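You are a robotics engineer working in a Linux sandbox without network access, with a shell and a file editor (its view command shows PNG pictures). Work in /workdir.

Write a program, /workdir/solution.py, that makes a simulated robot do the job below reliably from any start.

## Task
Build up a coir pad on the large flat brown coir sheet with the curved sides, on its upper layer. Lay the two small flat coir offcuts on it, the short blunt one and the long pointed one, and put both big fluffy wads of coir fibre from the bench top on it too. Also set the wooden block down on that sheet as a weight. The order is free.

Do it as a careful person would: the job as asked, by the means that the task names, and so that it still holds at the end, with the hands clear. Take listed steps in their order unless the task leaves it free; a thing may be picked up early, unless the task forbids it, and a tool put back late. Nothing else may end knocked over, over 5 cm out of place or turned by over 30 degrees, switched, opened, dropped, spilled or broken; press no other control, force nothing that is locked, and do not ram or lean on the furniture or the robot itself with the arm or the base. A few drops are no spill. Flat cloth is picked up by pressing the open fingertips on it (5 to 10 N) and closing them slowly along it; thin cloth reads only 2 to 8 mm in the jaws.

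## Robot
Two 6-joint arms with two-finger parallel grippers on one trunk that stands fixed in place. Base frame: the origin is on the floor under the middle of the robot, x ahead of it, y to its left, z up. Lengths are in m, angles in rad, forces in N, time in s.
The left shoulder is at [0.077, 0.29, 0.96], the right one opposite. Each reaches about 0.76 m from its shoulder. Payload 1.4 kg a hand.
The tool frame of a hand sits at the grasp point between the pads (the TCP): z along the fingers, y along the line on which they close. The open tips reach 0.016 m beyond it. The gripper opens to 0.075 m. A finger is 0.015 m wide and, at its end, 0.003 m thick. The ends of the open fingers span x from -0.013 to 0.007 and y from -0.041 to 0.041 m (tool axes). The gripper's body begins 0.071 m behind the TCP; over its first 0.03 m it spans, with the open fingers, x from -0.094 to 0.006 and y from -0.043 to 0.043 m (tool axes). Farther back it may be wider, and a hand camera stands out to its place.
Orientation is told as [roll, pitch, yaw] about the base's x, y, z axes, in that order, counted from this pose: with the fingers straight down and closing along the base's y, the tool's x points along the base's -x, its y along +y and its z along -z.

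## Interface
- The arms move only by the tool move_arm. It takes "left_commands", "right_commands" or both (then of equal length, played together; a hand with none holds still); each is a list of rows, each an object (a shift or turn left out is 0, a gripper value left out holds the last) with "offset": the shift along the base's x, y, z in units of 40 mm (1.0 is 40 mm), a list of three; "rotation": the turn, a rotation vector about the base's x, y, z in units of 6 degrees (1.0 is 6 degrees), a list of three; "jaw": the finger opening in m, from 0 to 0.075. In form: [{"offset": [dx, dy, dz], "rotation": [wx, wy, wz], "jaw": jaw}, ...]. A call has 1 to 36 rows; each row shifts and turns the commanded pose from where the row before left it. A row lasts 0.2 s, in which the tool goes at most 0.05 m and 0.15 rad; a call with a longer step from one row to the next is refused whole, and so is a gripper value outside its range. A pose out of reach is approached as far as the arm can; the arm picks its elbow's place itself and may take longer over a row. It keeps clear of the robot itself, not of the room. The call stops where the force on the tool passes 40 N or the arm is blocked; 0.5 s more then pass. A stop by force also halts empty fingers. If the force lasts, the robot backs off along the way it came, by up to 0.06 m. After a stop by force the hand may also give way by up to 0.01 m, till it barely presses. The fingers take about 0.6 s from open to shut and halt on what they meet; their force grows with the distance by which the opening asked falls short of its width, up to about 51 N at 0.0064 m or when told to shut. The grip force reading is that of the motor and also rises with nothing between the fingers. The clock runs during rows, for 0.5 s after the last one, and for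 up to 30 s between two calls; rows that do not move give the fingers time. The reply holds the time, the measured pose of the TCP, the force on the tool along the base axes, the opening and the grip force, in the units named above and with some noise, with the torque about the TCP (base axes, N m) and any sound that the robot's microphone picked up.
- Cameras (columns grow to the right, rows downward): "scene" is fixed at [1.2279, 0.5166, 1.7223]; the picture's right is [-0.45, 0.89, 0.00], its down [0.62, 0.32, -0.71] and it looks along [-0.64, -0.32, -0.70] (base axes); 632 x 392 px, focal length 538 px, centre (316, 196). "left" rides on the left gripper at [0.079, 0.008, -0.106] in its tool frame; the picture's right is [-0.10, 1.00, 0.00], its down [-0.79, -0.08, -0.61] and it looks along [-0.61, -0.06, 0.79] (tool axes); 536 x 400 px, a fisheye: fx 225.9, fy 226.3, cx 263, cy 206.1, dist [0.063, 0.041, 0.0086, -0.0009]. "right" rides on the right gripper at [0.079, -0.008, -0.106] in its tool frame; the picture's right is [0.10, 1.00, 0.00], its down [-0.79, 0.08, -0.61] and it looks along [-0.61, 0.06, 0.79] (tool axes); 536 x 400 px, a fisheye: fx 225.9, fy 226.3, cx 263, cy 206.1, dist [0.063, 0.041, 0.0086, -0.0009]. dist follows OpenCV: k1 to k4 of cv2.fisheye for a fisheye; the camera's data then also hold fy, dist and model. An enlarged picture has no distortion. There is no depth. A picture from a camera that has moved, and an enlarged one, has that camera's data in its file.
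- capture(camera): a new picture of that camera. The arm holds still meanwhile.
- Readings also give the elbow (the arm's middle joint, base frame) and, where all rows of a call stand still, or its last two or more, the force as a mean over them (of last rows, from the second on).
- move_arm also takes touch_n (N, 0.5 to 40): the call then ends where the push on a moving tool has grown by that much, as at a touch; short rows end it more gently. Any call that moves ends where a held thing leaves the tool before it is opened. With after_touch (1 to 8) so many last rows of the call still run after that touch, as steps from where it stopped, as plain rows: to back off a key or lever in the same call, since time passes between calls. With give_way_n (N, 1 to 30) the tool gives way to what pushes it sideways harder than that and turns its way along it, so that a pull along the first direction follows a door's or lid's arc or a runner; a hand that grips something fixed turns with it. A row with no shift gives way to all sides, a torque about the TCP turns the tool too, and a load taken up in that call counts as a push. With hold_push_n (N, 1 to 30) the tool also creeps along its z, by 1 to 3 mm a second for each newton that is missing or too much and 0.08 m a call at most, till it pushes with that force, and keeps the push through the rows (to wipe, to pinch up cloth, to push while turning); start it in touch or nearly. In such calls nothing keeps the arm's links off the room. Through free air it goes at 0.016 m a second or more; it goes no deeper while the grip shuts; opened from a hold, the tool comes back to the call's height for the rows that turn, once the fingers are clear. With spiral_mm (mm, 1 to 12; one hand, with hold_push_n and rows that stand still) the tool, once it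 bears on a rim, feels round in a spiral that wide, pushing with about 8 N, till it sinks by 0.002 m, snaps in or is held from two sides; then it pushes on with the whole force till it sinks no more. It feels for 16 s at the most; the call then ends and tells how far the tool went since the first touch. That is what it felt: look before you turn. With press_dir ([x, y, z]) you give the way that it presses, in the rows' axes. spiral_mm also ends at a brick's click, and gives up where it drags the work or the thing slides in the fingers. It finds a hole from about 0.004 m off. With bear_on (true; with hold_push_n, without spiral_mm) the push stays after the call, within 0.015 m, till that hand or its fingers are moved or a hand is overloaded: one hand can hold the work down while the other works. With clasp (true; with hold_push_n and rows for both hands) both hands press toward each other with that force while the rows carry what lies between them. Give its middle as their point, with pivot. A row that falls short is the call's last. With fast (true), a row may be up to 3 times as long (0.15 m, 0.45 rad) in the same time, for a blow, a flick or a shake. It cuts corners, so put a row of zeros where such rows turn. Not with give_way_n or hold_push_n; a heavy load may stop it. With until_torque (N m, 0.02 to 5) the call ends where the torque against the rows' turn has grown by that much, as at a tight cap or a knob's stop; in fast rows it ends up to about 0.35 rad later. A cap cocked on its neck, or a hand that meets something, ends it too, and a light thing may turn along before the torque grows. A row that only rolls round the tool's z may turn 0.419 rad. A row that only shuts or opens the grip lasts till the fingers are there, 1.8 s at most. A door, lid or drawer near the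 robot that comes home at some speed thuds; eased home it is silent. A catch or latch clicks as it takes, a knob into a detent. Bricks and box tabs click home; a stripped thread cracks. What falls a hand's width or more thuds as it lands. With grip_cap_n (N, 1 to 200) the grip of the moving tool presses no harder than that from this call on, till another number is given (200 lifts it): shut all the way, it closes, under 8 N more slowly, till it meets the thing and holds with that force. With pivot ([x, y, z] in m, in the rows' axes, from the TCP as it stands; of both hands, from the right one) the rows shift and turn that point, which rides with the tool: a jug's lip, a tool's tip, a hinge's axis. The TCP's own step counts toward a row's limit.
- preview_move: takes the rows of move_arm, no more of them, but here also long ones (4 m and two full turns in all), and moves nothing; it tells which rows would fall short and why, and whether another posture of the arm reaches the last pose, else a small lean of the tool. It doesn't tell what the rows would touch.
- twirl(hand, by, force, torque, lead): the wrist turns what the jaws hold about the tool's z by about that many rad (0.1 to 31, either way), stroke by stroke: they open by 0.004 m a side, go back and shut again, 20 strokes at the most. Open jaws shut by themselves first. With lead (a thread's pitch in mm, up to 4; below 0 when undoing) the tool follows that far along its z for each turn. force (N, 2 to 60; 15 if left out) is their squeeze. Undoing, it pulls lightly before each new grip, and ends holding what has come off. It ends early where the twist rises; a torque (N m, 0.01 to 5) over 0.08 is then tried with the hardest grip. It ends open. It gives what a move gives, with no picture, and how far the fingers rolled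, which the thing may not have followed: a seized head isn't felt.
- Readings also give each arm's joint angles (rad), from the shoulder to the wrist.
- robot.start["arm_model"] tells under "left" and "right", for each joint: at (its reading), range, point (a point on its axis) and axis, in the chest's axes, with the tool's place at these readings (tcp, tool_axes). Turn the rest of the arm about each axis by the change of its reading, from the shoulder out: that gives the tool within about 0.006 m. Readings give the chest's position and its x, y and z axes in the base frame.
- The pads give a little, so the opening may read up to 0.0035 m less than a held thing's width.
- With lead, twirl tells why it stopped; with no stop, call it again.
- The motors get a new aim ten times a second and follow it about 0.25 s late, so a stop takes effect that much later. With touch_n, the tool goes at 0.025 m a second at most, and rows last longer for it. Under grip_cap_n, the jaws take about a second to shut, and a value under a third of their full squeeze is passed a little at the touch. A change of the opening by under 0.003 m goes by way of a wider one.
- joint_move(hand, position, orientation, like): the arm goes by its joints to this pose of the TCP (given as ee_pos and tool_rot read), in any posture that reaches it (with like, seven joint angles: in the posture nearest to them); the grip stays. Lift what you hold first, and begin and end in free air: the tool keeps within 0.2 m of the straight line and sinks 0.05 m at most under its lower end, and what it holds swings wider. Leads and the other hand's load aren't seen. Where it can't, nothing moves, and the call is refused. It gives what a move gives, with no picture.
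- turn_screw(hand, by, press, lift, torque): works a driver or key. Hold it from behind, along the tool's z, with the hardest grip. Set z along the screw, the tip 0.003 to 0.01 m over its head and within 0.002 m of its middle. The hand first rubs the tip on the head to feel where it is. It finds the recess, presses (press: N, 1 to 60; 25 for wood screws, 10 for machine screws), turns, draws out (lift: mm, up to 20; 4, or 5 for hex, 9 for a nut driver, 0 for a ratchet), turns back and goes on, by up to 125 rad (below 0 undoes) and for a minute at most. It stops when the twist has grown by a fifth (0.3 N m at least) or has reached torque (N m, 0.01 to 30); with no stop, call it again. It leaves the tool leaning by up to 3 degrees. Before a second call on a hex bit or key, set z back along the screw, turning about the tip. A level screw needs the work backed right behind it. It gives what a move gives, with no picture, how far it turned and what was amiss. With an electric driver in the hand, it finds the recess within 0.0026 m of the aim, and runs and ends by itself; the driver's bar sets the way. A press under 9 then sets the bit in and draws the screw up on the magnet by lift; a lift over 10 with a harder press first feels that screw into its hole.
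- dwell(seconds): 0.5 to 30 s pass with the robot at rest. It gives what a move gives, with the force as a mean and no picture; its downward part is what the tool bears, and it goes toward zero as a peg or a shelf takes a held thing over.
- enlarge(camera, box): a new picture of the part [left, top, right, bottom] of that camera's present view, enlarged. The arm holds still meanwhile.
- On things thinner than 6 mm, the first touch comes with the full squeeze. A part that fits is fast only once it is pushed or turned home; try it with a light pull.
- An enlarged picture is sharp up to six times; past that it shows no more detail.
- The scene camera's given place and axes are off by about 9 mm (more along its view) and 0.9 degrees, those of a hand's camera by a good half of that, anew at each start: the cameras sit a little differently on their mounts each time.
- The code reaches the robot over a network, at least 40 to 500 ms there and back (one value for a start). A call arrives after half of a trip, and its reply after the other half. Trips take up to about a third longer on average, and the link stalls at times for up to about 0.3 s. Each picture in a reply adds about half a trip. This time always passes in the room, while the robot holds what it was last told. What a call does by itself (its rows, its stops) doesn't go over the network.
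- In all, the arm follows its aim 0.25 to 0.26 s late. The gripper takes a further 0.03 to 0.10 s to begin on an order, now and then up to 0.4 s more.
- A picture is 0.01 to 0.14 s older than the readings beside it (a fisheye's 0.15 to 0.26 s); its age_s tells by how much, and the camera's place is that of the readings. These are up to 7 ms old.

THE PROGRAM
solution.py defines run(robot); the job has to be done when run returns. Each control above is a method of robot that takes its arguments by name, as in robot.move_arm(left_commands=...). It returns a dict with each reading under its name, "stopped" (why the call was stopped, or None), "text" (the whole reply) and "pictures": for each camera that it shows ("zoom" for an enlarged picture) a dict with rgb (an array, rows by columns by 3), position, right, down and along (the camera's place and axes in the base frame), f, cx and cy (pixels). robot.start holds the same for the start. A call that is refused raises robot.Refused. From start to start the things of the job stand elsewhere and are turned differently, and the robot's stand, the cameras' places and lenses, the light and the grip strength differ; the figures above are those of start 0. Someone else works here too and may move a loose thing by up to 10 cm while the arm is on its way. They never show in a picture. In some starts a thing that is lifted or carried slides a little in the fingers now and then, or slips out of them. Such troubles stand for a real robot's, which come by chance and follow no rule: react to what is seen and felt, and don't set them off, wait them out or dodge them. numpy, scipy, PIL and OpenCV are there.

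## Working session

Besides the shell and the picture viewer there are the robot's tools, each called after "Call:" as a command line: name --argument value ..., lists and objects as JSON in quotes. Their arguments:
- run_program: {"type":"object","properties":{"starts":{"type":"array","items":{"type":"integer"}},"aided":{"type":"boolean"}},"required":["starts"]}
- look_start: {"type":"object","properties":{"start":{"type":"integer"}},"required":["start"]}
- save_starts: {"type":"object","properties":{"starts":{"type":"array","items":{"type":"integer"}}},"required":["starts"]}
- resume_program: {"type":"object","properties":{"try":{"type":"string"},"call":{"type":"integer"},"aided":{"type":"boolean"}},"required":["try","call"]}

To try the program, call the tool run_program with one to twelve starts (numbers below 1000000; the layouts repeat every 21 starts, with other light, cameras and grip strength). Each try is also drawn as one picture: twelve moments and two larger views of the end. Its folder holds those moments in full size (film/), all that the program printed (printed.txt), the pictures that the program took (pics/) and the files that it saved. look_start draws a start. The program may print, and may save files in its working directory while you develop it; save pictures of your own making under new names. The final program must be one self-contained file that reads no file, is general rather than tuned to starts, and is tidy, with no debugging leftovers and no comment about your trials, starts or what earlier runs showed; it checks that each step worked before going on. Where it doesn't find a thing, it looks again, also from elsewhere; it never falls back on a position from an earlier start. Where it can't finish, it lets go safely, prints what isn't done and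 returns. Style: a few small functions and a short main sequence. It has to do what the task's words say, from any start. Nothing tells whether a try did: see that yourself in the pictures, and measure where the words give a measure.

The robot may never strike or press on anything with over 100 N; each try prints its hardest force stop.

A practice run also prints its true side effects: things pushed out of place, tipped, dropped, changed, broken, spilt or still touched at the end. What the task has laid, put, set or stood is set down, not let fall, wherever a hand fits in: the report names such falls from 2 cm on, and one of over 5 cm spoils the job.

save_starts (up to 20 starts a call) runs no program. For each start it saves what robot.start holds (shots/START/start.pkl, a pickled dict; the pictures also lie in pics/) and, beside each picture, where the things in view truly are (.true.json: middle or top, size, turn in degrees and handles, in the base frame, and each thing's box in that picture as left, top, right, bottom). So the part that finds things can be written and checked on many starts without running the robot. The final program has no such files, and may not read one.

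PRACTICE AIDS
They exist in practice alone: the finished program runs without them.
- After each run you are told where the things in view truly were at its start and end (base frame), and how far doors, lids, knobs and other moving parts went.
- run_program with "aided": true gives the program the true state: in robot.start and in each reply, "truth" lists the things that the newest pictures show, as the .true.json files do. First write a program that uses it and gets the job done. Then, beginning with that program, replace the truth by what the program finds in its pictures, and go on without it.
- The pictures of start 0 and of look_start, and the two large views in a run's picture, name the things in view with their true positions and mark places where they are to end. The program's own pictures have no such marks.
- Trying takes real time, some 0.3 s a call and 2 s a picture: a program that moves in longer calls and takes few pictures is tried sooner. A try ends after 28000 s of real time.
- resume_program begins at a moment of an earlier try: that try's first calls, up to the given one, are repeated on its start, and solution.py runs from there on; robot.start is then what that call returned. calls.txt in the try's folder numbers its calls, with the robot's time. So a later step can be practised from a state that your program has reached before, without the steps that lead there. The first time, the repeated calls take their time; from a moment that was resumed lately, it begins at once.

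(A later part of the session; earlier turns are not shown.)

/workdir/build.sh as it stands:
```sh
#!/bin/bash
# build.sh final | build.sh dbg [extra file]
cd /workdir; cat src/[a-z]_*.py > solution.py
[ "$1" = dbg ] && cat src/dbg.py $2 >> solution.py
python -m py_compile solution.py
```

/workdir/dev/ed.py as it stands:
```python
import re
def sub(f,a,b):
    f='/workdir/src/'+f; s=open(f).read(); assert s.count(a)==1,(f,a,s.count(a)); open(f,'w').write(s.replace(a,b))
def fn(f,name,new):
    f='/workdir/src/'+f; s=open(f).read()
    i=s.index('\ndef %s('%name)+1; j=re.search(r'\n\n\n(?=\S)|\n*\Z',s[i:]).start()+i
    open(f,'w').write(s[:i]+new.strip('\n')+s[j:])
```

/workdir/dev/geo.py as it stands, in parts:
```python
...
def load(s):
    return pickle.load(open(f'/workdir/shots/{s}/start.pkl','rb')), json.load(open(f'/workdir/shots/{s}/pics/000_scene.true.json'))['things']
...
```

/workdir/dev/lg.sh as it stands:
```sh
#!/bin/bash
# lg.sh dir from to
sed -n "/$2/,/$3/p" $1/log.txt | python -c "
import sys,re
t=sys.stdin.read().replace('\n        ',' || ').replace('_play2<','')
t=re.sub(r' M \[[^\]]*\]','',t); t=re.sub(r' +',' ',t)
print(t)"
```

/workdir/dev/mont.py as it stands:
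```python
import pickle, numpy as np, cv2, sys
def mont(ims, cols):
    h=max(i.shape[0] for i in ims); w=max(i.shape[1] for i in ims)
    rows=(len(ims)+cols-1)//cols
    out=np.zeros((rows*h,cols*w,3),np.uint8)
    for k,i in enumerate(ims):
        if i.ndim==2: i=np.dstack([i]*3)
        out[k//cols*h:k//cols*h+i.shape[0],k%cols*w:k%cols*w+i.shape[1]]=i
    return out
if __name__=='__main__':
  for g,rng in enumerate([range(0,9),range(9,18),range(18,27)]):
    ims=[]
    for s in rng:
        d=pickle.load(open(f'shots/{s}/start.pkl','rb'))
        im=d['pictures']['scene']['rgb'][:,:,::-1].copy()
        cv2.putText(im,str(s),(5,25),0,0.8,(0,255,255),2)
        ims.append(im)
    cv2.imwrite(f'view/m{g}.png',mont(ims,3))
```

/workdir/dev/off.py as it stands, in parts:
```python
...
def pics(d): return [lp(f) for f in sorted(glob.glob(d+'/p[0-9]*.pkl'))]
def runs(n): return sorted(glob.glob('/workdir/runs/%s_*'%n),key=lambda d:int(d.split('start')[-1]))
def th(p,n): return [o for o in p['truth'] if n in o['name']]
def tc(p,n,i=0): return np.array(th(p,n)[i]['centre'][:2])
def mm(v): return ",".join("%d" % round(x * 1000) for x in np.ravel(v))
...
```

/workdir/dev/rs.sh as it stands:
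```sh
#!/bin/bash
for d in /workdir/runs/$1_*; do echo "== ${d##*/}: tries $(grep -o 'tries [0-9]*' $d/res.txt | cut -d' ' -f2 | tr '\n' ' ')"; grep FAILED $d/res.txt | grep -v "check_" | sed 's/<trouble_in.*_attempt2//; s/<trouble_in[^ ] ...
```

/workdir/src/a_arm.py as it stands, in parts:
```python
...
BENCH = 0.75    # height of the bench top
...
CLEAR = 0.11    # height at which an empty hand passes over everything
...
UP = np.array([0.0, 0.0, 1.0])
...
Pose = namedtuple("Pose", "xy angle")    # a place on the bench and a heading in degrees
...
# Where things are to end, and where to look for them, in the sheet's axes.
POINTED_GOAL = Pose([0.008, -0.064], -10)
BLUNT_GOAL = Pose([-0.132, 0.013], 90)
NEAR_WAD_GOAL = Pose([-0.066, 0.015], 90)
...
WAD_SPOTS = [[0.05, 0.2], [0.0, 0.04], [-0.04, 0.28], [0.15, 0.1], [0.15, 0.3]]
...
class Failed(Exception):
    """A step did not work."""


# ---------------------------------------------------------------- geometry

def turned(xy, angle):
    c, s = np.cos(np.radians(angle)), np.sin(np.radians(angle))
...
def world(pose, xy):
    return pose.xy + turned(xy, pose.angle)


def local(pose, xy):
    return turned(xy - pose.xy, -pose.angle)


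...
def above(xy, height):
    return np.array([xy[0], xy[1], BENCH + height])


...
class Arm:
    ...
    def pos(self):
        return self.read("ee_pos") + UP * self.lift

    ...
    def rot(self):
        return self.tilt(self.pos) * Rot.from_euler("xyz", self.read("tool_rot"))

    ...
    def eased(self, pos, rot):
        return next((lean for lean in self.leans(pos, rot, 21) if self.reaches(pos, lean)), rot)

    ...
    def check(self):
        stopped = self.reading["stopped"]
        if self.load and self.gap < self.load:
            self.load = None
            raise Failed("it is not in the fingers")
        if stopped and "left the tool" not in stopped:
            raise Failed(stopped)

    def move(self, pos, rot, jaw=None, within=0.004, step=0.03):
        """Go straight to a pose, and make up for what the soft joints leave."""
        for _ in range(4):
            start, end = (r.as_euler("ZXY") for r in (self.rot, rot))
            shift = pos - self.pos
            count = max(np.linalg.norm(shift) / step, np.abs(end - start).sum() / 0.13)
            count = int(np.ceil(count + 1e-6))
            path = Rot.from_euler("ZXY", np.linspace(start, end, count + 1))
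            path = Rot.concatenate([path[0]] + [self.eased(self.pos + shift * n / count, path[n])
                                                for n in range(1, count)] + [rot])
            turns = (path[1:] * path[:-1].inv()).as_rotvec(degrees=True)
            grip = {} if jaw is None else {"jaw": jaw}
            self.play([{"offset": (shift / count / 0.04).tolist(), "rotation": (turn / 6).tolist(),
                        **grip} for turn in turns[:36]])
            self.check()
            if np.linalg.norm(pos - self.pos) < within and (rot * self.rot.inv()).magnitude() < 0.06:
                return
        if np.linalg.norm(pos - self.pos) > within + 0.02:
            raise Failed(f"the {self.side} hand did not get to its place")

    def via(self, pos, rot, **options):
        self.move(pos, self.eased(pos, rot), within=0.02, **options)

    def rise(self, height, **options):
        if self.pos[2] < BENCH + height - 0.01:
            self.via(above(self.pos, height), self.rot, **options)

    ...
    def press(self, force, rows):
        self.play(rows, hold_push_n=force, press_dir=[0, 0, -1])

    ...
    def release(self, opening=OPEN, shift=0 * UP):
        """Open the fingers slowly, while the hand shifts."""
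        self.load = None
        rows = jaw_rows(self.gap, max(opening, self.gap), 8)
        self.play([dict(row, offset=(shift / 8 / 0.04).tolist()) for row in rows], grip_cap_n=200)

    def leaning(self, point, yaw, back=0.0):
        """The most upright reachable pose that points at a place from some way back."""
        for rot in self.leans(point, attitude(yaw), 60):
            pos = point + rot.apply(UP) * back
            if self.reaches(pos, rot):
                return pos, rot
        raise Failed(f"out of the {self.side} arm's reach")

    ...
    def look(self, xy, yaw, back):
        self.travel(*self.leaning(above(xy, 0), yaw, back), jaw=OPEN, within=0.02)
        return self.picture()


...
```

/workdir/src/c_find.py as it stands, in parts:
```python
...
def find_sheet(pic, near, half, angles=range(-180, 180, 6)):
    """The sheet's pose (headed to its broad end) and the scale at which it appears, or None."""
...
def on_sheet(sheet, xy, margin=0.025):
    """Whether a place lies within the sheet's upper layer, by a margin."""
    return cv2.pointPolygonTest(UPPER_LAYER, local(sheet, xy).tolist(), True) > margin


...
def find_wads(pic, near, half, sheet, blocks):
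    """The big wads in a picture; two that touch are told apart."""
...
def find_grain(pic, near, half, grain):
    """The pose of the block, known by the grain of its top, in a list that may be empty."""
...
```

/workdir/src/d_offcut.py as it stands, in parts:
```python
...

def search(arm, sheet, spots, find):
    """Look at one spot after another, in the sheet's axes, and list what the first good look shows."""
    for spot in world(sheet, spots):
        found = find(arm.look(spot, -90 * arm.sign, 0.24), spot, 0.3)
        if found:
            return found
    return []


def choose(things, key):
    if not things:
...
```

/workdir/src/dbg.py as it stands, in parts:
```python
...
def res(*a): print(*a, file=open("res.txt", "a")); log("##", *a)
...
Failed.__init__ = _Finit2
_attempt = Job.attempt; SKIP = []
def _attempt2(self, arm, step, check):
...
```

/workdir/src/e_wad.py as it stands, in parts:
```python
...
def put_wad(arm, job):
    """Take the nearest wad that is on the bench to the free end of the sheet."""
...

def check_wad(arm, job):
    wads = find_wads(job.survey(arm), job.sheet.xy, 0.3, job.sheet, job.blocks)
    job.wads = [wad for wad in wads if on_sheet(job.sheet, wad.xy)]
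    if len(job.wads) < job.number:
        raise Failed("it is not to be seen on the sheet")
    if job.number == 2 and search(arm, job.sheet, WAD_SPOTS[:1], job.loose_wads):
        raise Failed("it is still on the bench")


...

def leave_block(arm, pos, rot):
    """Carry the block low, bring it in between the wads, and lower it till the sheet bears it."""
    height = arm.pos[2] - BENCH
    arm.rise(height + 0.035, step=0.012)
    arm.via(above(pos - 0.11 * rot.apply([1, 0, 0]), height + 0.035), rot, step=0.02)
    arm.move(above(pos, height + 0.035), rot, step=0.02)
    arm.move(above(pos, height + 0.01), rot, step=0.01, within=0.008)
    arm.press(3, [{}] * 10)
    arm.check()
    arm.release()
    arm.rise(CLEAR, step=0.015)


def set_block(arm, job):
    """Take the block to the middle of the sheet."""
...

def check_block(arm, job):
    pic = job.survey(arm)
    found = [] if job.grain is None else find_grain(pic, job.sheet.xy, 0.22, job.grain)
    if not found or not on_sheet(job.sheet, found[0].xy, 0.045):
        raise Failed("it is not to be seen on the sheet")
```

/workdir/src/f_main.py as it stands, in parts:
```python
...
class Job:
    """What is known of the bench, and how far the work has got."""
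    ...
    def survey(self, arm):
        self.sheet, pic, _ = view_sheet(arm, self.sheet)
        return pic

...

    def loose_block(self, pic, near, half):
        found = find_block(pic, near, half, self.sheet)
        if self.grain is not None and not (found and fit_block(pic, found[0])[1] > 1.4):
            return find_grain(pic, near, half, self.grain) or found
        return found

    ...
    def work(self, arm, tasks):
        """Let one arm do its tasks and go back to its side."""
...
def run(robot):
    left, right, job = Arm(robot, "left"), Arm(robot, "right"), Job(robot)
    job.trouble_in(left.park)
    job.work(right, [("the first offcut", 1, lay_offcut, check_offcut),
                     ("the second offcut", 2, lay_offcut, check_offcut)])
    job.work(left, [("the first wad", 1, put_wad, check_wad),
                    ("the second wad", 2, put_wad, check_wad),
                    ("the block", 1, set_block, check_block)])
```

```bash
cd /workdir && dev/rs.sh 027 | grep ply; dev/rs.sh 028 | grep ply; python - <<'EOF'
import json,glob
T=json.load(open(glob.glob('/workdir/shots/0/pics/*scene.true.json')[0]))
print(T.keys() if isinstance(T,dict) else len(T))
for o in (T['things'] if isinstance(T,dict) else T):
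    if any(k in o['name'] for k in('coir','wad','block','offcut')): print(json.dumps(o)[:700])
print({k:v for k,v in T.items() if k!='things'} if isinstance(T,dict) else '')
EOF
```

```text
   ply 415,-129 -0 | poi -25,-38,3 1.00 | nar -139,14,11 0.87 | wad -80,22,22 | wad 100,-12,13 | blo 13,11,23 y-80 t2
   ply 514,-80 0 | poi -23,-48,13 0.99 | nar -138,11,11 0.87 | wad -79,19,21 | wad 109,-10,13 | blo 14,14,20 y100 t0
   ply 416,-84 2 | poi -25,-57,6 1.00 | nar -126,-8,12 0.99 | wad -77,16,22 | wad 112,-3,13 | blo 17,16,20 y-78 t0
   ply 465,-79 0 | poi -46,-64,10 1.00 | nar -146,32,9 0.99 | wad -74,19,20 | wad 101,-16,13 | blo 16,2,20 y97 t0
   ply 417,-81 1 | poi -33,-40,4 1.00 | nar -150,26,10 1.00 | wad -85,22,22 | wad 108,-15,13 | blo 16,14,21 y-79 t1
   ply 460,-127 -2 | poi -31,-50,13 0.98 | nar -147,23,11 0.87 | wad -88,19,21 | wad 95,-16,13 | blo 6,11,20 y93 t0
   ply 513,-43 4 | poi -9,-67,12 0.93 | nar -146,21,11 1.00 | wad -67,10,20 | wad 126,-11,13 | blo 27,17,20 y107 t0
   ply 411,-43 4 | poi -14,-63,5 1.00 | nar -128,14,11 0.82 | wad -63,15,21 | wad 167,17,13 | blo 73,3,20 y111 t0
   ply 467,-39 4 | poi -14,-58,8 1.00 | nar -132,10,13 0.82 | wad -74,13,20 | wad 117,-5,13 | blo 24,8,20 y-76 t0
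   ply 468,-83 2 | poi -16,-44,12 1.00 | nar -127,16,10 0.89 | wad -76,29,29 | wad 118,-13,13 | blo 11,17,20 y112 t0
   ply 415,-79 0 | poi -148,-153,-1 1.00 | nar -36,-221,-1 1.00 | wad -74,21,20 | wad 128,-5,13 | blo 25,12,20 y-80 t0
   ply 415,-79 0 | poi -15,-43,13 0.99 | nar -130,5,9 1.00 | wad -32,192,18 | wad 136,211,11 | blo 62,436,18 y-114 t0
   ply 465,-136 2 | poi -13,-53,13 0.94 | nar -125,11,9 0.87 | wad -80,21,30 | wad 123,-13,13 | blo 12,16,20 y102 t0
   ply 408,-80 0 | poi -14,-54,13 0.94 | nar -132,21,12 0.78 | wad -76,22,21 | wad 115,-11,13 | blo 20,9,20 y99 t0
dict_keys(['time_s', 'things'])
{"name": "narrow coir offcut", "centre": [0.48, -0.25, 0.751], "corners": [[0.518, -0.253, 0.751], [0.514, -0.226, 0.751], [0.438, -0.246, 0.751], [0.45, -0.277, 0.751]], "top_z": 0.751, "own_corners": [[0.438, -0.246, 0.751], [0.45, -0.277, 0.751], [0.518, -0.253, 0.751], [0.514, -0.226, 0.751]], "lies_open": 1.0, "box": [175, 182, 196, 204]}
{"name": "pale coir ply", "centre": [0.515, -0.029, 0.752], "corners": [[0.682, -0.126, 0.752], [0.687, 0.057, 0.752], [0.346, 0.035, 0.752], [0.349, -0.064, 0.752]], "top_z": 0.752, "own_corners": [[0.346, 0.035, 0.752], [0.349, -0.064, 0.752], [0.682, -0.126, 0.752], [0.687, 0.057, 0.752]], "lies_open": 1.0, "box": [176, 183, 304, 294]}
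{"name": "pointed coir offcut", "centre": [0.367, -0.182, 0.751], "corners": [[0.447, -0.183, 0.751], [0.442, -0.154, 0.751], [0.289, -0.184, 0.751], [0.289, -0.19, 0.751]], "top_z": 0.751, "own_corners": [[0.289, -0.184, 0.751], [0.289, -0.19, 0.751], [0.447, -0.183, 0.751], [0.442, -0.154, 0.751]], "lies_open": 1.0, "box": [213, 157, 244, 195]}
{"name": "coir wad", "centre": [0.483, 0.163, 0.77], "corners": [[0.497, 0.231, 0.767], [0.462, 0.229, 0.764], [0.447, 0.116, 0.765], [0.522, 0.118, 0.765]], "top_z": 0.799, "box": [276, 214, 383, 283]}
{"name": "coir wad", "centre": [0.651, 0.182, 0.763], "corners": [[0.723, 0.157, 0.753], [0.72, 0.2, 0.76], [0.567, 0.227, 0.76], [0.643, 0.12, 0.76]], "top_z": 0.782, "box": [244, 258, 362, 346]}
{"name": "wooden pressing block", "centre": [0.641, 0.409, 0.77], "size": [0.11, 0.058, 0.04], "yaw": -167.0, "tilt": 0, "foot_top_z": [0.75, 0.79], "box": [384, 306, 420, 365]}
{"name": "long coir sheet", "centre": [0.525, -0.029, 0.751], "corners": [[0.722, -0.126, 0.751], [0.729, 0.054, 0.751], [0.326, 0.036, 0.751], [0.328, -0.064, 0.751]], "top_z": 0.751, "own_corners": [[0.326, 0.036, 0.751], [0.328, -0.064, 0.751], [0.722, -0.126, 0.751], [0.729, 0.054, 0.751]], "lies_open": 1.0, "box": [165, 179, 308, 308]}
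{'time_s': 0.0}
```

View /workdir/start0/pics/000_scene.png

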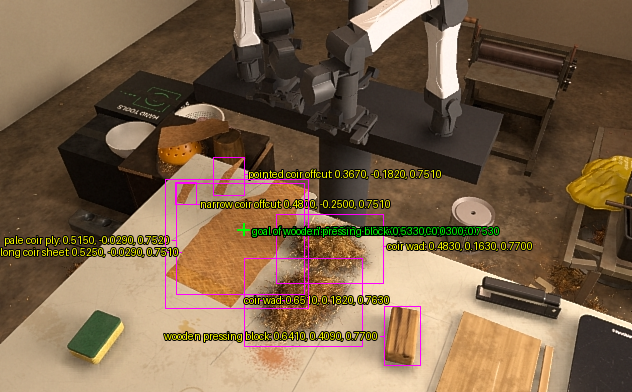

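```bash
cd /workdir/dev && python - <<'EOF'
from ed import *
sub('a_arm.py','''        for _ in range(4):
            start, end = (r.as_euler''','''        for again in range(4):
            start, end = (r.as_euler''')
sub('a_arm.py','''            if np.linalg.norm(pos - self.pos) < within and (rot * self.rot.inv()).magnitude() < 0.06:
                return
        if np.linalg.norm(pos - self.pos) > within + 0.02:
''','''            miss = np.linalg.norm(pos - self.pos)
            held_up = again and miss > max(0.015, 0.7 * np.linalg.norm(shift))
            if held_up or miss < within and (rot * self.rot.inv()).magnitude() < 0.06:
                break
        if miss > within + 0.02:
''')
sub('a_arm.py','Pose([0.008, -0.064], -10)','Pose([0.012, -0.06], -10)')
sub('a_arm.py','Pose([-0.132, 0.013], 90)','Pose([-0.135, 0.013], 90)')
fn('e_wad.py','leave_block','''
def leave_block(arm, pos, rot):
    """Carry the block low, bring it in between the wads, and lower it till the sheet bears it."""
    height = arm.pos[2] - BENCH + 0.04
    lifted = above(arm.pos, height)
    arm.move(lifted, arm.eased(lifted, arm.rot), step=0.012, within=0.008)
    arm.via(above(pos - 0.11 * rot.apply([1, 0, 0]), height), rot, step=0.02)
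    arm.move(above(pos, height), rot, step=0.02)
    arm.move(above(pos, height - 0.03), rot, step=0.01, within=0.04)
    arm.press(3, [{}] * 16)
    arm.check()
    arm.release()
    arm.rise(CLEAR, step=0.015)
''')
EOF
cd ..; for s in 42 48 55; do dev/lg.sh runs/028_start$s 'grip.*take_block' 'set_block1' | cut -c1-200 | head -12; done
```

```text
l grip<_grip2<take_block 3 t 295.9 641,407,773 [ 8.5 -0.3 -32.2] F [-4.4, 0.5, 0.9] g 0.058 50.4 || ply 514,-43 4 | wooden p 642,410,770 low 750 0
## grip 0.058 641,407,773 [ 8. -0. -32.]
l move<via<rise 3 t 297.1 628,405,779 [ 8.7 -0.3 -28.7] F [1.7, 0.6, -4.9] g 0.058 50.2 || ply 514,-43 4 | wooden p 628,407,773 low 750 3
l move<via<rise 3 t 298.4 640,407,808 [ 8.2 -0.5 -31.3] F [5.4, 1.7, -3.2] g 0.058 49.9 || ply 514,-43 4 | wooden p 640,408,803 low 782 1
l move<via<leave_block 18 t 302.6 518,78,827 [-75.7 0.1 -32.9] F [-1.7, 0.1, -2.0] g 0.058 49.7 || ply 514,-43 4 | wooden p 520,75,823 low 801 2
l move<via<leave_block 2 t 303.7 512,73,811 [-76.6 -0.3 -32.6] F [0.0, 0.6, 0.8] g 0.058 50.2 || ply 514,-43 4 | wooden p 515,71,807 low 785 1
l move<leave_block<set_block 5 t 305.3 531,-16,805 [-76.3 -0.2 -32.2] F [-0.3, 2.1, -0.8] g 0.058 50.1 || ply 514,-43 4 | wooden p 534,-19,800 low 779 1
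l move<leave_block<set_block 3 t 306.6 534,-18,787 [-76.2 -0.1 -32.3] F [-4.1, 3.2, 0.2] g 0.058 49.9 || ply 514,-43 4 | wooden p 537,-20,782 low 761 1
l press<leave_block<set_block 10 t 309.2 536,-20,778 [-76. 0.6 -32.8] F [-1.8, 0.8, 2.6] g 0.058 49.3 || ply 514,-43 4 | wooden p 539,-23,773 low 752 2
## release 0.058 536,-20,778 [-76. 1. -33.]
l release<_release2<leave_block 8 t 312.1 539,-21,772 [-75.9 1. -33.2] F [-0.8, 0.7, 1.7] g 0.075 0.2 || ply 513,-43 4 | wooden p 539,-24,772 low 752 0
l move<via<rise 6 t 313.9 535,-19,843 [-75.9 2.2 -34.2] F [-0.3, -0.2, -2.3] g 0.075 0.1 || ply 513,-43 4 | wooden p 539,-24,772 low 752 0
l grip<_grip2<take_block 3 t 304.0 623,330,775 [-40.1 -0.1 -31.9] F [-0.3, -0.6, 2.7] g 0.0577 56.9 || ply 467,-39 4 | wooden p 633,322,770 low 750 0
## grip 0.0577 623,330,775 [-40. -0. -32.]
l move<via<rise 3 t 305.2 612,328,781 [-40. -2.4 -29.6] F [-0.7, 0.3, -5.0] g 0.0577 57.0 || ply 467,-39 4 | wooden p 621,320,773 low 750 3
l move<via<rise 3 t 306.4 623,330,811 [-40.2 -0.3 -31.6] F [12.4, 1.9, -3.2] g 0.0577 57.4 || ply 467,-39 4 | wooden p 632,322,804 low 783 1
l move<via<leave_block 15 t 310.0 464,84,819 [-76.5 0.4 -32.6] F [5.8, -0.5, -2.9] g 0.0577 56.9 || ply 467,-39 4 | wooden p 468,70,813 low 792 1
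l move<leave_block<set_block 5 t 311.7 486,-8,817 [-76.5 0.8 -32.7] F [-9.4, 6.0, -1.5] g 0.0577 56.3 || ply 467,-39 4 | wooden p 490,-22,811 low 790 1
l move<leave_block<set_block 1 t 312.5 483,-11,810 [-76.4 -0.1 -32. ] F [-6.2, 4.1, -1.8] g 0.0577 57.3 || ply 467,-39 4 | wooden p 487,-25,802 low 782 0
l move<leave_block<set_block 3 t 313.7 484,-12,790 [-76.5 0.1 -32.3] F [-0.1, 0.1, 0.7] g 0.0577 56.3 || ply 467,-39 4 | wooden p 488,-26,783 low 763 1
l press<leave_block<set_block 10 t 316.3 486,-15,779 [-76.7 0.5 -33.1] F [1.5, -0.6, 3.0] g 0.0577 57.1 || ply 467,-39 4 | wooden p 490,-29,773 low 752 1
## release 0.0577 486,-15,779 [-77. 0. -33.]
l release<_release2<leave_block 8 t 318.7 488,-17,777 [-76.6 0.9 -33.3] F [-0.3, -0.1, 1.3] g 0.0745 0.0 || ply 467,-39 4 | wooden p 490,-30,772 low 752 0
l move<via<rise 6 t 320.5 484,-14,840 [-76.7 -0.1 -32.3] F [-0.7, 0.3, -2.1] g 0.0745 0.1 || ply 467,-39 4 | wooden p 490,-30,772 low 752 0
l grip<_grip2<take_block 3 t 263.1 482,298,775 [ 10.4 0.1 -32.2] F [-0.5, -0.1, 1.7] g 0.0576 54.7 || ply 465,-136 2 | wooden p 486,297,770 low 750 0
## grip 0.0576 482,298,775 [ 10. 0. -32.]
l move<via<rise 3 t 264.3 469,297,792 [ 10.4 0.7 -29.5] F [2.2, 0.5, -5.1] g 0.0576 53.8 || ply 465,-136 2 | wooden p 472,298,787 low 764 3
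l move<via<rise 2 t 265.2 482,299,808 [ 10.4 0.1 -31.9] F [-1.1, -1.0, -6.7] g 0.0576 53.9 || ply 465,-136 2 | wooden p 484,297,803 low 782 0
l move<via<leave_block 16 t 269.2 460,-9,819 [-78.1 -0. -30.9] F [-10.8, 6.3, -1.2] g 0.0576 53.9 || ply 465,-136 2 | wooden p 462,-17,810 low 788 2
l move<leave_block<set_block 5 t 270.8 473,-107,811 [-79.3 -0.4 -32.1] F [-12.2, 10.8, -1.7] g 0.0576 54.0 || ply 465,-136 2 | wooden p 473,-116,801 low 780 1
l move<leave_block<set_block 3 t 272.0 473,-106,787 [-78.3 0.5 -32.4] F [7.7, -6.0, -1.3] g 0.0576 54.0 || ply 465,-136 2 | wooden p 473,-115,777 low 755 2
l press<leave_block<set_block 10 t 274.6 475,-110,782 [-78.4 0.8 -33.4] F [4.9, -3.6, 2.8] g 0.0576 53.9 || ply 465,-136 2 | wooden p 476,-119,773 low 752 2
## release 0.0576 475,-110,782 [-78. 1. -33.]
l release<_release2<leave_block 8 t 277.2 476,-112,778 [-78.5 1.1 -33.9] F [1.5, -1.3, 1.4] g 0.0748 0.0 || ply 465,-136 2 | wooden p 476,-120,772 low 752 0
l move<via<rise 6 t 278.9 473,-108,844 [-78.5 1.8 -34.9] F [6.1, -4.5, -1.0] g 0.0748 0.1 || ply 465,-136 2 | wooden p 476,-120,772 low 752 0
l move<via<rise 1 t 279.7 474,-109,860 [-78.5 2. -35. ] F [-0.5, 0.5, -2.9] g 0.0748 0.0 || ply 465,-136 2 | wooden p 476,-120,772 low 752 0
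```

```bash
cd /workdir/dev && python - <<'EOF'
from ed import *
fn('e_wad.py','leave_block','''
def leave_block(arm, pos, rot):
    """Carry the block low, bring it in between the wads, and lower it till the sheet bears it."""
    height, lifted = arm.pos[2] - BENCH, arm.pos + UP * 0.035
    arm.move(lifted, arm.eased(lifted, arm.rot), step=0.012, within=0.008)
    arm.via(above(pos - 0.11 * rot.apply([1, 0, 0]), height + 0.028), rot, step=0.02)
    arm.move(above(pos, height + 0.035), rot, step=0.02, within=0.006)
    arm.move(above(pos, height + 0.01), rot, step=0.01, within=0.04)
    arm.press(3, [{}] * 14)
    arm.check()
    arm.release()
    arm.rise(CLEAR, step=0.015)
''')
fn('d_offcut.py','search','''
def search(arm, sheet, spots, find):
    """Look at one spot after another, in the sheet's axes, and list what the first good look shows."""
    for spot in world(sheet, spots):
        with contextlib.suppress(OutOfReach):
            found = find(arm.look(spot, -90 * arm.sign, 0.24), spot, 0.3)
            if found:
                return found
    return []
''')
sub('a_arm.py','''    """A step did not work."""
''','''    """A step did not work."""


class OutOfReach(Failed):
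    """The arm cannot take up a pose."""
''')
sub('a_arm.py','''raise Failed(f"out of the {self.side} arm's reach")''','''raise OutOfReach(f"out of the {self.side} arm's reach")''')
EOF
cat > t13.py <<'EOF'
from off import *
for d in sum([runs(a) for a in sys.argv[1:]],[]):
    p=[p for p in pics(d) if 'view_sheet' in p['who']][-1]
    S=find_sheet(p,tc(p,'coir ply'),0.4,range(-24,25,6))[0]; b=th(p,'block')[0]
    W=find_wads(p,S.xy,0.3,S,[Pose(np.array(b['centre'][:2]),b['yaw'])])
    print(d[-11:],mm(S.xy-tc(p,'coir ply')),'seen',[mm(local(S,w.xy)) for w in W],'true',[mm(local(S,tc(p,'wad',i))) for i in (0,1)])
EOF
python t13.py 027 028
```

```text
/027_start3 -4,-12 seen ['-72,19', '108,-1'] true ['-70,31', '105,-4']
/027_start5 -2,-3 seen ['-75,23', '110,-2'] true ['-82,25', '110,-10']
/027_start9 -6,-14 seen ['-89,22', '101,-1'] true ['-81,34', '101,-4']
027_start10 0,-11 seen ['-78,22', '103,-1'] true ['-81,31', '100,0']
027_start19 -11,-13 seen ['-75,19', '110,0'] true ['-67,34', '120,2']
027_start20 -7,-5 seen ['-70,18', '114,3'] true ['-69,21', '120,1']
028_start42 -4,-3 seen ['-60,11', '123,2'] true ['-63,12', '130,-8']
028_start44 -7,4 seen ['-53,17', '159,16'] true ['-57,12', '173,11']
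028_start48 0,0 seen ['-72,18', '118,3'] true ['-75,12', '117,-5']
028_start50 4,6 seen ['-94,25', '112,2'] true ['-81,21', '114,-15']
028_start53 -4,1 seen ['-66,23', '124,2'] true ['-69,21', '132,-8']
028_start54 5,-16 seen [] true ['-20,211', '149,216']
028_start55 1,4 seen ['-96,21', '115,5'] true ['-82,16', '122,-15']
028_start57 -9,-14 seen ['-67,24', '117,0'] true ['-66,37', '124,3']
```

```bash
cd /workdir/dev && python - <<'EOF'
from ed import *
fn('e_wad.py','check_wad','''
def check_wad(arm, job):
    job.wads = job.laid_wads(job.survey(arm))
    if len(job.wads) < job.number:
        raise Failed("it is not to be seen on the sheet")
    if job.number == 2 and search(arm, job.sheet, WAD_SPOTS[:1], job.loose_wads):
        raise Failed("it is still on the bench")
''')
fn('e_wad.py','check_block','''
def check_block(arm, job):
    pic = job.survey(arm)
    found = [] if job.grain is None else find_grain(pic, job.sheet.xy, 0.22, job.grain)
    if not found or not on_sheet(job.sheet, found[0].xy, 0.045):
        raise Failed("it is not to be seen on the sheet")
    job.blocks = found
    job.wads = job.laid_wads(pic)


def mend_pad(arm, job):
    """Put back a wad that has been pushed off the sheet."""
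    if len(job.wads) < 2:
        put_wad(arm, job)


def check_pad(arm, job):
    check_block(arm, job)
    if len(job.wads) < 2:
        raise Failed("a wad is off the sheet")
''')
sub('f_main.py','''    def loose_block(self''','''    def laid_wads(self, pic):
        return [wad for wad in find_wads(pic, self.sheet.xy, 0.3, self.sheet, self.blocks)
                if on_sheet(self.sheet, wad.xy)]

    def loose_block(self''')
sub('f_main.py','''set_block, check_block)])''','''set_block, check_block),
                    ("the whole pad", 1, mend_pad, check_pad)])''')
sub('dbg.py','''_attempt = Job.attempt;''','''_gb = Job.get_bearings
def _gb2(self, arm): _gb(self, arm); res("   calib", arm.side, "mount", mm(arm.mount), "sag", np.round(np.degrees(arm.sag), 1), "lift", mm(arm.lift))
Job.get_bearings = _gb2
_attempt = Job.attempt;''')
EOF
cd .. && ./build.sh dbg
```

```text
(no output)
```

Call:
run_program --starts '[53,54,44,50]' --aided true

```text
start 53: the program ran to its end; ended at 367 s after 201 calls; force stops 0; side effects: none; picture: runs/029_start53/film.png
truly, at the start (base frame, m): narrow coir offcut middle [0.38, -0.3, 0.751], its own corners [[0.338, -0.295, 0.751], [0.35, -0.327, 0.751], [0.418, -0.303, 0.751], [0.414, -0.276, 0.751]], 100% lying open; pale coir ply middle [0.415, -0.079, 0.752], its own corners [[0.246, -0.015, 0.752], [0.249, -0.114, 0.752], [0.582, -0.176, 0.752], [0.587, 0.007, 0.752]], 100% lying open; pointed coir offcut middle [0.267, -0.232, 0.751], its own corners [[0.189, -0.234, 0.751], [0.189, -0.24, 0.751], [0.347, -0.233, 0.751], [0.342, -0.204, 0.751]], 100% lying open; coir wad middle [0.383, 0.113, 0.77]; coir wad middle [0.551, 0.132, 0.763]; wooden pressing block middle [0.563, 0.332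, 0.77], turned -6.0 degrees; long coir sheet middle [0.425, -0.079, 0.751], its own corners [[0.226, -0.014, 0.751], [0.228, -0.114, 0.751], [0.622, -0.176, 0.751], [0.629, 0.004, 0.751]], 100% lying open
truly, at the end (base frame, m): narrow coir offcut middle [0.288, -0.087, 0.762], its own corners [[0.269, -0.112, 0.753], [0.302, -0.114, 0.753], [0.301, -0.062, 0.753], [0.275, -0.058, 0.754]], 82% lying open; pale coir ply middle [0.419, -0.088, 0.752], its own corners [[0.248, -0.031, 0.752], [0.255, -0.13, 0.752], [0.59, -0.179, 0.752], [0.588, 0.005, 0.752]], 100% lying open; pointed coir offcut middle [0.409, -0.136, 0.757], its own corners [[0.351, -0.093, 0.753], [0.347, -0.097, 0.753], [0.465, -0.178, 0.753], [0.477, -0.151, 0.753]], 100% lying open; coir wad middle [0.333, -0.066, 0.782]; coir wad middle [0.535, -0.095, 0.765]; wooden pressing block middle [0.426, -0.078, 0.773], turned -80.0 degrees; stapler arm middle [0.345, 0.548, 0.788], turned to -0.0 degrees (shut 0.0, open 5.0); black stapler middle [0.345, 0.55, 0.77], turned -82.0 degrees; plywood glue board middle [0.52, 0.535, 0.754], turned -90.0 degrees; wooden stirring stick middle [0.51, 0.635, 0.753], turned 2.0 degrees; long coir sheet middle [0.429, -0.087, 0.751], its own corners [[0.228, -0.031, 0.751], [0.234, -0.131, 0.751], [0.63, -0.177, 0.751], [0.63, 0.003, 0.751]], 100% lying open; kitchen scale middle [0.43, 0.76, 0.759], turned 90.0 degrees
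truly, parts that move: stapler arm turns from 0 (shut) to 5 (open) degrees: -0 at the start, -0 to -0 on the way, -0 at the end

start 54: the program ran to its end; ended at 351 s after 202 calls; force stops 0; side effects: none; picture: runs/029_start54/film.png
truly, at the start (base frame, m): narrow coir offcut middle [0.38, -0.3, 0.751], its own corners [[0.338, -0.296, 0.751], [0.35, -0.327, 0.751], [0.418, -0.303, 0.751], [0.414, -0.276, 0.751]], 100% lying open; pale coir ply middle [0.415, -0.079, 0.752], its own corners [[0.246, -0.015, 0.752], [0.249, -0.114, 0.752], [0.582, -0.176, 0.752], [0.587, 0.007, 0.752]], 100% lying open; pointed coir offcut middle [0.267, -0.232, 0.751], its own corners [[0.189, -0.234, 0.751], [0.189, -0.24, 0.751], [0.347, -0.233, 0.751], [0.342, -0.204, 0.751]], 100% lying open; coir wad middle [0.383, 0.113, 0.77]; coir wad middle [0.551, 0.132, 0.763]; wooden pressing block middle [0.477, 0.357, 0.77], turned -114.0 degrees; long coir sheet middle [0.425, -0.079, 0.751], its own corners [[0.226, -0.014, 0.751], [0.228, -0.114, 0.751], [0.622, -0.176, 0.751], [0.629, 0.004, 0.751]], 100% lying open; stapler arm middle [0.345, 0.548, 0.788], turned to -0.0 degrees (shut 0.0, open 5.0)
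truly, at the end (base frame, m): narrow coir offcut middle [0.281, -0.065, 0.763], its own corners [[0.265, -0.091, 0.753], [0.298, -0.089, 0.753], [0.294, -0.042, 0.753], [0.266, -0.039, 0.754]], 89% lying open; pale coir ply middle [0.415, -0.08, 0.752], its own corners [[0.246, -0.016, 0.752], [0.248, -0.115, 0.752], [0.581, -0.177, 0.752], [0.587, 0.006, 0.752]], 100% lying open; pointed coir offcut middle [0.396, -0.13, 0.764], its own corners [[0.339, -0.095, 0.753], [0.336, -0.099, 0.753], [0.444, -0.161, 0.753], [0.454, -0.133, 0.759]], 94% lying open; coir wad middle [0.338, -0.06, 0.773]; coir wad middle [0.533, -0.093, 0.765]; wooden pressing block middle [0.434, -0.072, 0.772], turned 101.0 degrees; stapler arm middle [0.345, 0.548, 0.788], turned to -0.0 degrees (shut 0.0, open 5.0); black stapler middle [0.345, 0.55, 0.77], turned -82.0 degrees; plywood glue board middle [0.52, 0.535, 0.754], turned -90.0 degrees; wooden stirring stick middle [0.51, 0.635, 0.753], turned 2.0 degrees; long coir sheet middle [0.425, -0.08, 0.751], its own corners [[0.226, -0.015, 0.751], [0.227, -0.115, 0.751], [0.621, -0.177, 0.751], [0.628, 0.003, 0.751]], 100% lying open; kitchen scale middle [0.43, 0.76, 0.759], turned 90.0 degrees
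truly, parts that move: stapler arm turns from 0 (shut) to 5 (open) degrees: -0 at the start, -0 to -0 on the way, -0 at the end

start 44: the program ran to its end; ended at 395 s after 235 calls; force stops 0; side effects: none; picture: runs/029_start44/film.png
truly, at the start (base frame, m): narrow coir offcut middle [0.38, -0.25, 0.751], its own corners [[0.338, -0.245, 0.751], [0.35, -0.277, 0.751], [0.418, -0.253, 0.751], [0.414, -0.226, 0.751]], 100% lying open; pale coir ply middle [0.415, -0.029, 0.752], its own corners [[0.246, 0.035, 0.752], [0.249, -0.064, 0.752], [0.582, -0.126, 0.752], [0.587, 0.057, 0.752]], 100% lying open; pointed coir offcut middle [0.267, -0.182, 0.751], its own corners [[0.189, -0.184, 0.751], [0.189, -0.19, 0.751], [0.347, -0.183, 0.751], [0.342, -0.154, 0.751]], 100% lying open; coir wad middle [0.383, 0.163, 0.77]; coir wad middle [0.551, 0.182, 0.763]; wooden pressing block middle [0.453, 0.349, 0.77], turned 103.0 degrees; long coir sheet middle [0.425, -0.029, 0.751], its own corners [[0.226, 0.036, 0.751], [0.228, -0.064, 0.751], [0.622, -0.126, 0.751], [0.629, 0.054, 0.751]], 100% lying open; stapler arm middle [0.345, 0.598, 0.788], turned to -0.0 degrees (shut 0.0, open 5.0); black stapler middle [0.345, 0.6, 0.77], turned -82.0 degrees
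truly, at the end (base frame, m): narrow coir offcut middle [0.284, -0.023, 0.757], its own corners [[0.27, -0.06, 0.753], [0.303, -0.055, 0.753], [0.296, 0.011, 0.757], [0.269, 0.013, 0.753]], 100% lying open; pale coir ply middle [0.416, -0.036, 0.752], its own corners [[0.245, 0.02, 0.752], [0.252, -0.079, 0.752], [0.588, -0.125, 0.752], [0.585, 0.059, 0.752]], 100% lying open; pointed coir offcut middle [0.411, -0.09, 0.765], its own corners [[0.348, -0.07, 0.754], [0.345, -0.075, 0.753], [0.462, -0.11, 0.753], [0.467, -0.081, 0.757]], 99% lying open; coir wad middle [0.344, -0.023, 0.772]; coir wad middle [0.541, -0.039, 0.765]; wooden pressing block middle [0.443, -0.024, 0.772], turned 103.0 degrees; stapler arm middle [0.345, 0.598, 0.788], turned to -0.0 degrees (shut 0.0, open 5.0); black stapler middle [0.345, 0.6, 0.77], turned -82.0 degrees; plywood glue board middle [0.52, 0.585, 0.754], turned -90.0 degrees; wooden stirring stick middle [0.51, 0.685, 0.753], turned 2.0 degrees
truly, parts that move: stapler arm turns from 0 (shut) to 5 (open) degrees: -0 at the start, -0 to -0 on the way, -0 at the end

start 50: the program ran to its end; ended at 371 s after 227 calls; force stops 0; side effects: none; picture: runs/029_start50/film.png
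truly, at the start (base frame, m): narrow coir offcut middle [0.43, -0.3, 0.751], its own corners [[0.388, -0.295, 0.751], [0.4, -0.327, 0.751], [0.468, -0.303, 0.751], [0.464, -0.276, 0.751]], 100% lying open; pale coir ply middle [0.465, -0.079, 0.752], its own corners [[0.296, -0.015, 0.752], [0.299, -0.114, 0.752], [0.632, -0.176, 0.752], [0.637, 0.007, 0.752]], 100% lying open; pointed coir offcut middle [0.317, -0.232, 0.751], its own corners [[0.239, -0.234, 0.751], [0.239, -0.24, 0.751], [0.397, -0.233, 0.751], [0.392, -0.204, 0.751]], 100% lying open; coir wad middle [0.433, 0.113, 0.77]; coir wad middle [0.601, 0.132, 0.763]; wooden pressing block middle [0.456, 0.347, 0.77], turned 159.0 degrees; long coir sheet middle [0.475, -0.079, 0.751], its own corners [[0.276, -0.014, 0.751], [0.278, -0.114, 0.751], [0.672, -0.176, 0.751], [0.679, 0.004, 0.751]], 100% lying open
truly, at the end (base frame, m): narrow coir offcut middle [0.34, -0.063, 0.763], its own corners [[0.325, -0.089, 0.753], [0.358, -0.086, 0.753], [0.35, -0.039, 0.753], [0.323, -0.039, 0.754]], 89% lying open; pale coir ply middle [0.466, -0.08, 0.752], its own corners [[0.297, -0.017, 0.752], [0.3, -0.116, 0.752], [0.633, -0.177, 0.752], [0.638, 0.007, 0.752]], 100% lying open; pointed coir offcut middle [0.455, -0.134, 0.765], its own corners [[0.396, -0.101, 0.754], [0.393, -0.105, 0.753], [0.505, -0.16, 0.753], [0.512, -0.133, 0.764]], 94% lying open; coir wad middle [0.396, -0.052, 0.772]; coir wad middle [0.586, -0.088, 0.765]; wooden pressing block middle [0.487, -0.075, 0.772], turned 101.0 degrees; stapler arm middle [0.395, 0.548, 0.788], turned to -0.0 degrees (shut 0.0, open 5.0); black stapler middle [0.395, 0.55, 0.77], turned -82.0 degrees; plywood glue board middle [0.57, 0.535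, 0.754], turned -90.0 degrees; wooden stirring stick middle [0.56, 0.635, 0.753], turned 2.0 degrees; long coir sheet middle [0.477, -0.08, 0.751], its own corners [[0.277, -0.016, 0.751], [0.279, -0.116, 0.751], [0.674, -0.177, 0.751], [0.68, 0.004, 0.751]], 100% lying open
truly, parts that move: stapler arm turns from 0 (shut) to 5 (open) degrees: -0 at the start, -0 to -0 on the way, -0 at the end
```

```bash
cd /workdir; dev/rs.sh 029; grep -h calib runs/029_*/res.txt; cat runs/029_*/printed.txt | head
```

```text
== 029_start44: tries 1 1 1 1 3 1 
   FAILED p30 block_offset<set_block it is no longer where it was
   FAILED p34 check<move<via<leave_block<set_block it is not in the fingers
   ply 416,-36 3 | poi -8,-54,13 0.99 | nar -131,19,5 1.00 | wad -71,17,20 | wad 125,-9,13 | blo 28,11,20 y103 t0
== 029_start50: tries 1 1 1 1 2 1 
   FAILED p14 fingertip_pixel<mount_error<mount<first_good<calibrate the fingertips are not to be seen
   FAILED p15 fingertip_pixel<mount_error<mount<first_good<calibrate the fingertips are not to be seen
   FAILED p32 check<move<via<leave_block<set_block it is not in the fingers
   ply 466,-80 0 | poi -11,-54,13 0.94 | nar -126,18,11 0.89 | wad -70,28,20 | wad 120,-9,13 | blo 21,5,20 y101 t0
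== 029_start53: tries 1 1 1 1 1 1 
   ply 419,-88 2 | poi -12,-48,5 1.00 | nar -131,6,10 0.82 | wad -85,25,30 | wad 116,-12,13 | blo 7,10,21 y-80 t1
== 029_start54: tries 1 1 1 1 1 1 
   ply 415,-80 0 | poi -19,-50,12 0.94 | nar -134,15,11 0.89 | wad -77,20,21 | wad 118,-13,13 | blo 19,8,20 y101 t0
   calib right mount -4,6,7 sag [-3.4 -2.1  0.1] lift 1
   calib left mount -6,4,5 sag [ 2.1 -0.5 -5. ] lift 0
   calib right mount -2,-4,1 sag [ 1.1  0.4 -1.7] lift -4
   FAILED p14 fingertip_pixel<mount_error<mount<first_good<calibrate the fingertips are not to be seen
   FAILED p15 fingertip_pixel<mount_error<mount<first_good<calibrate the fingertips are not to be seen
   calib left mount -2,0,-1 sag [ 0.1 -3.5  1.1] lift 2
   calib right mount -12,1,7 sag [-0.5 -2.6  0.8] lift -2
   calib left mount -9,1,-2 sag [ 2.7 -0.2 -3.5] lift 3
   calib right mount -7,2,7 sag [-2.5  0.8 -1.1] lift -1
   calib left mount -14,-5,14 sag [-0.2  3.  -4.4] lift -7
```

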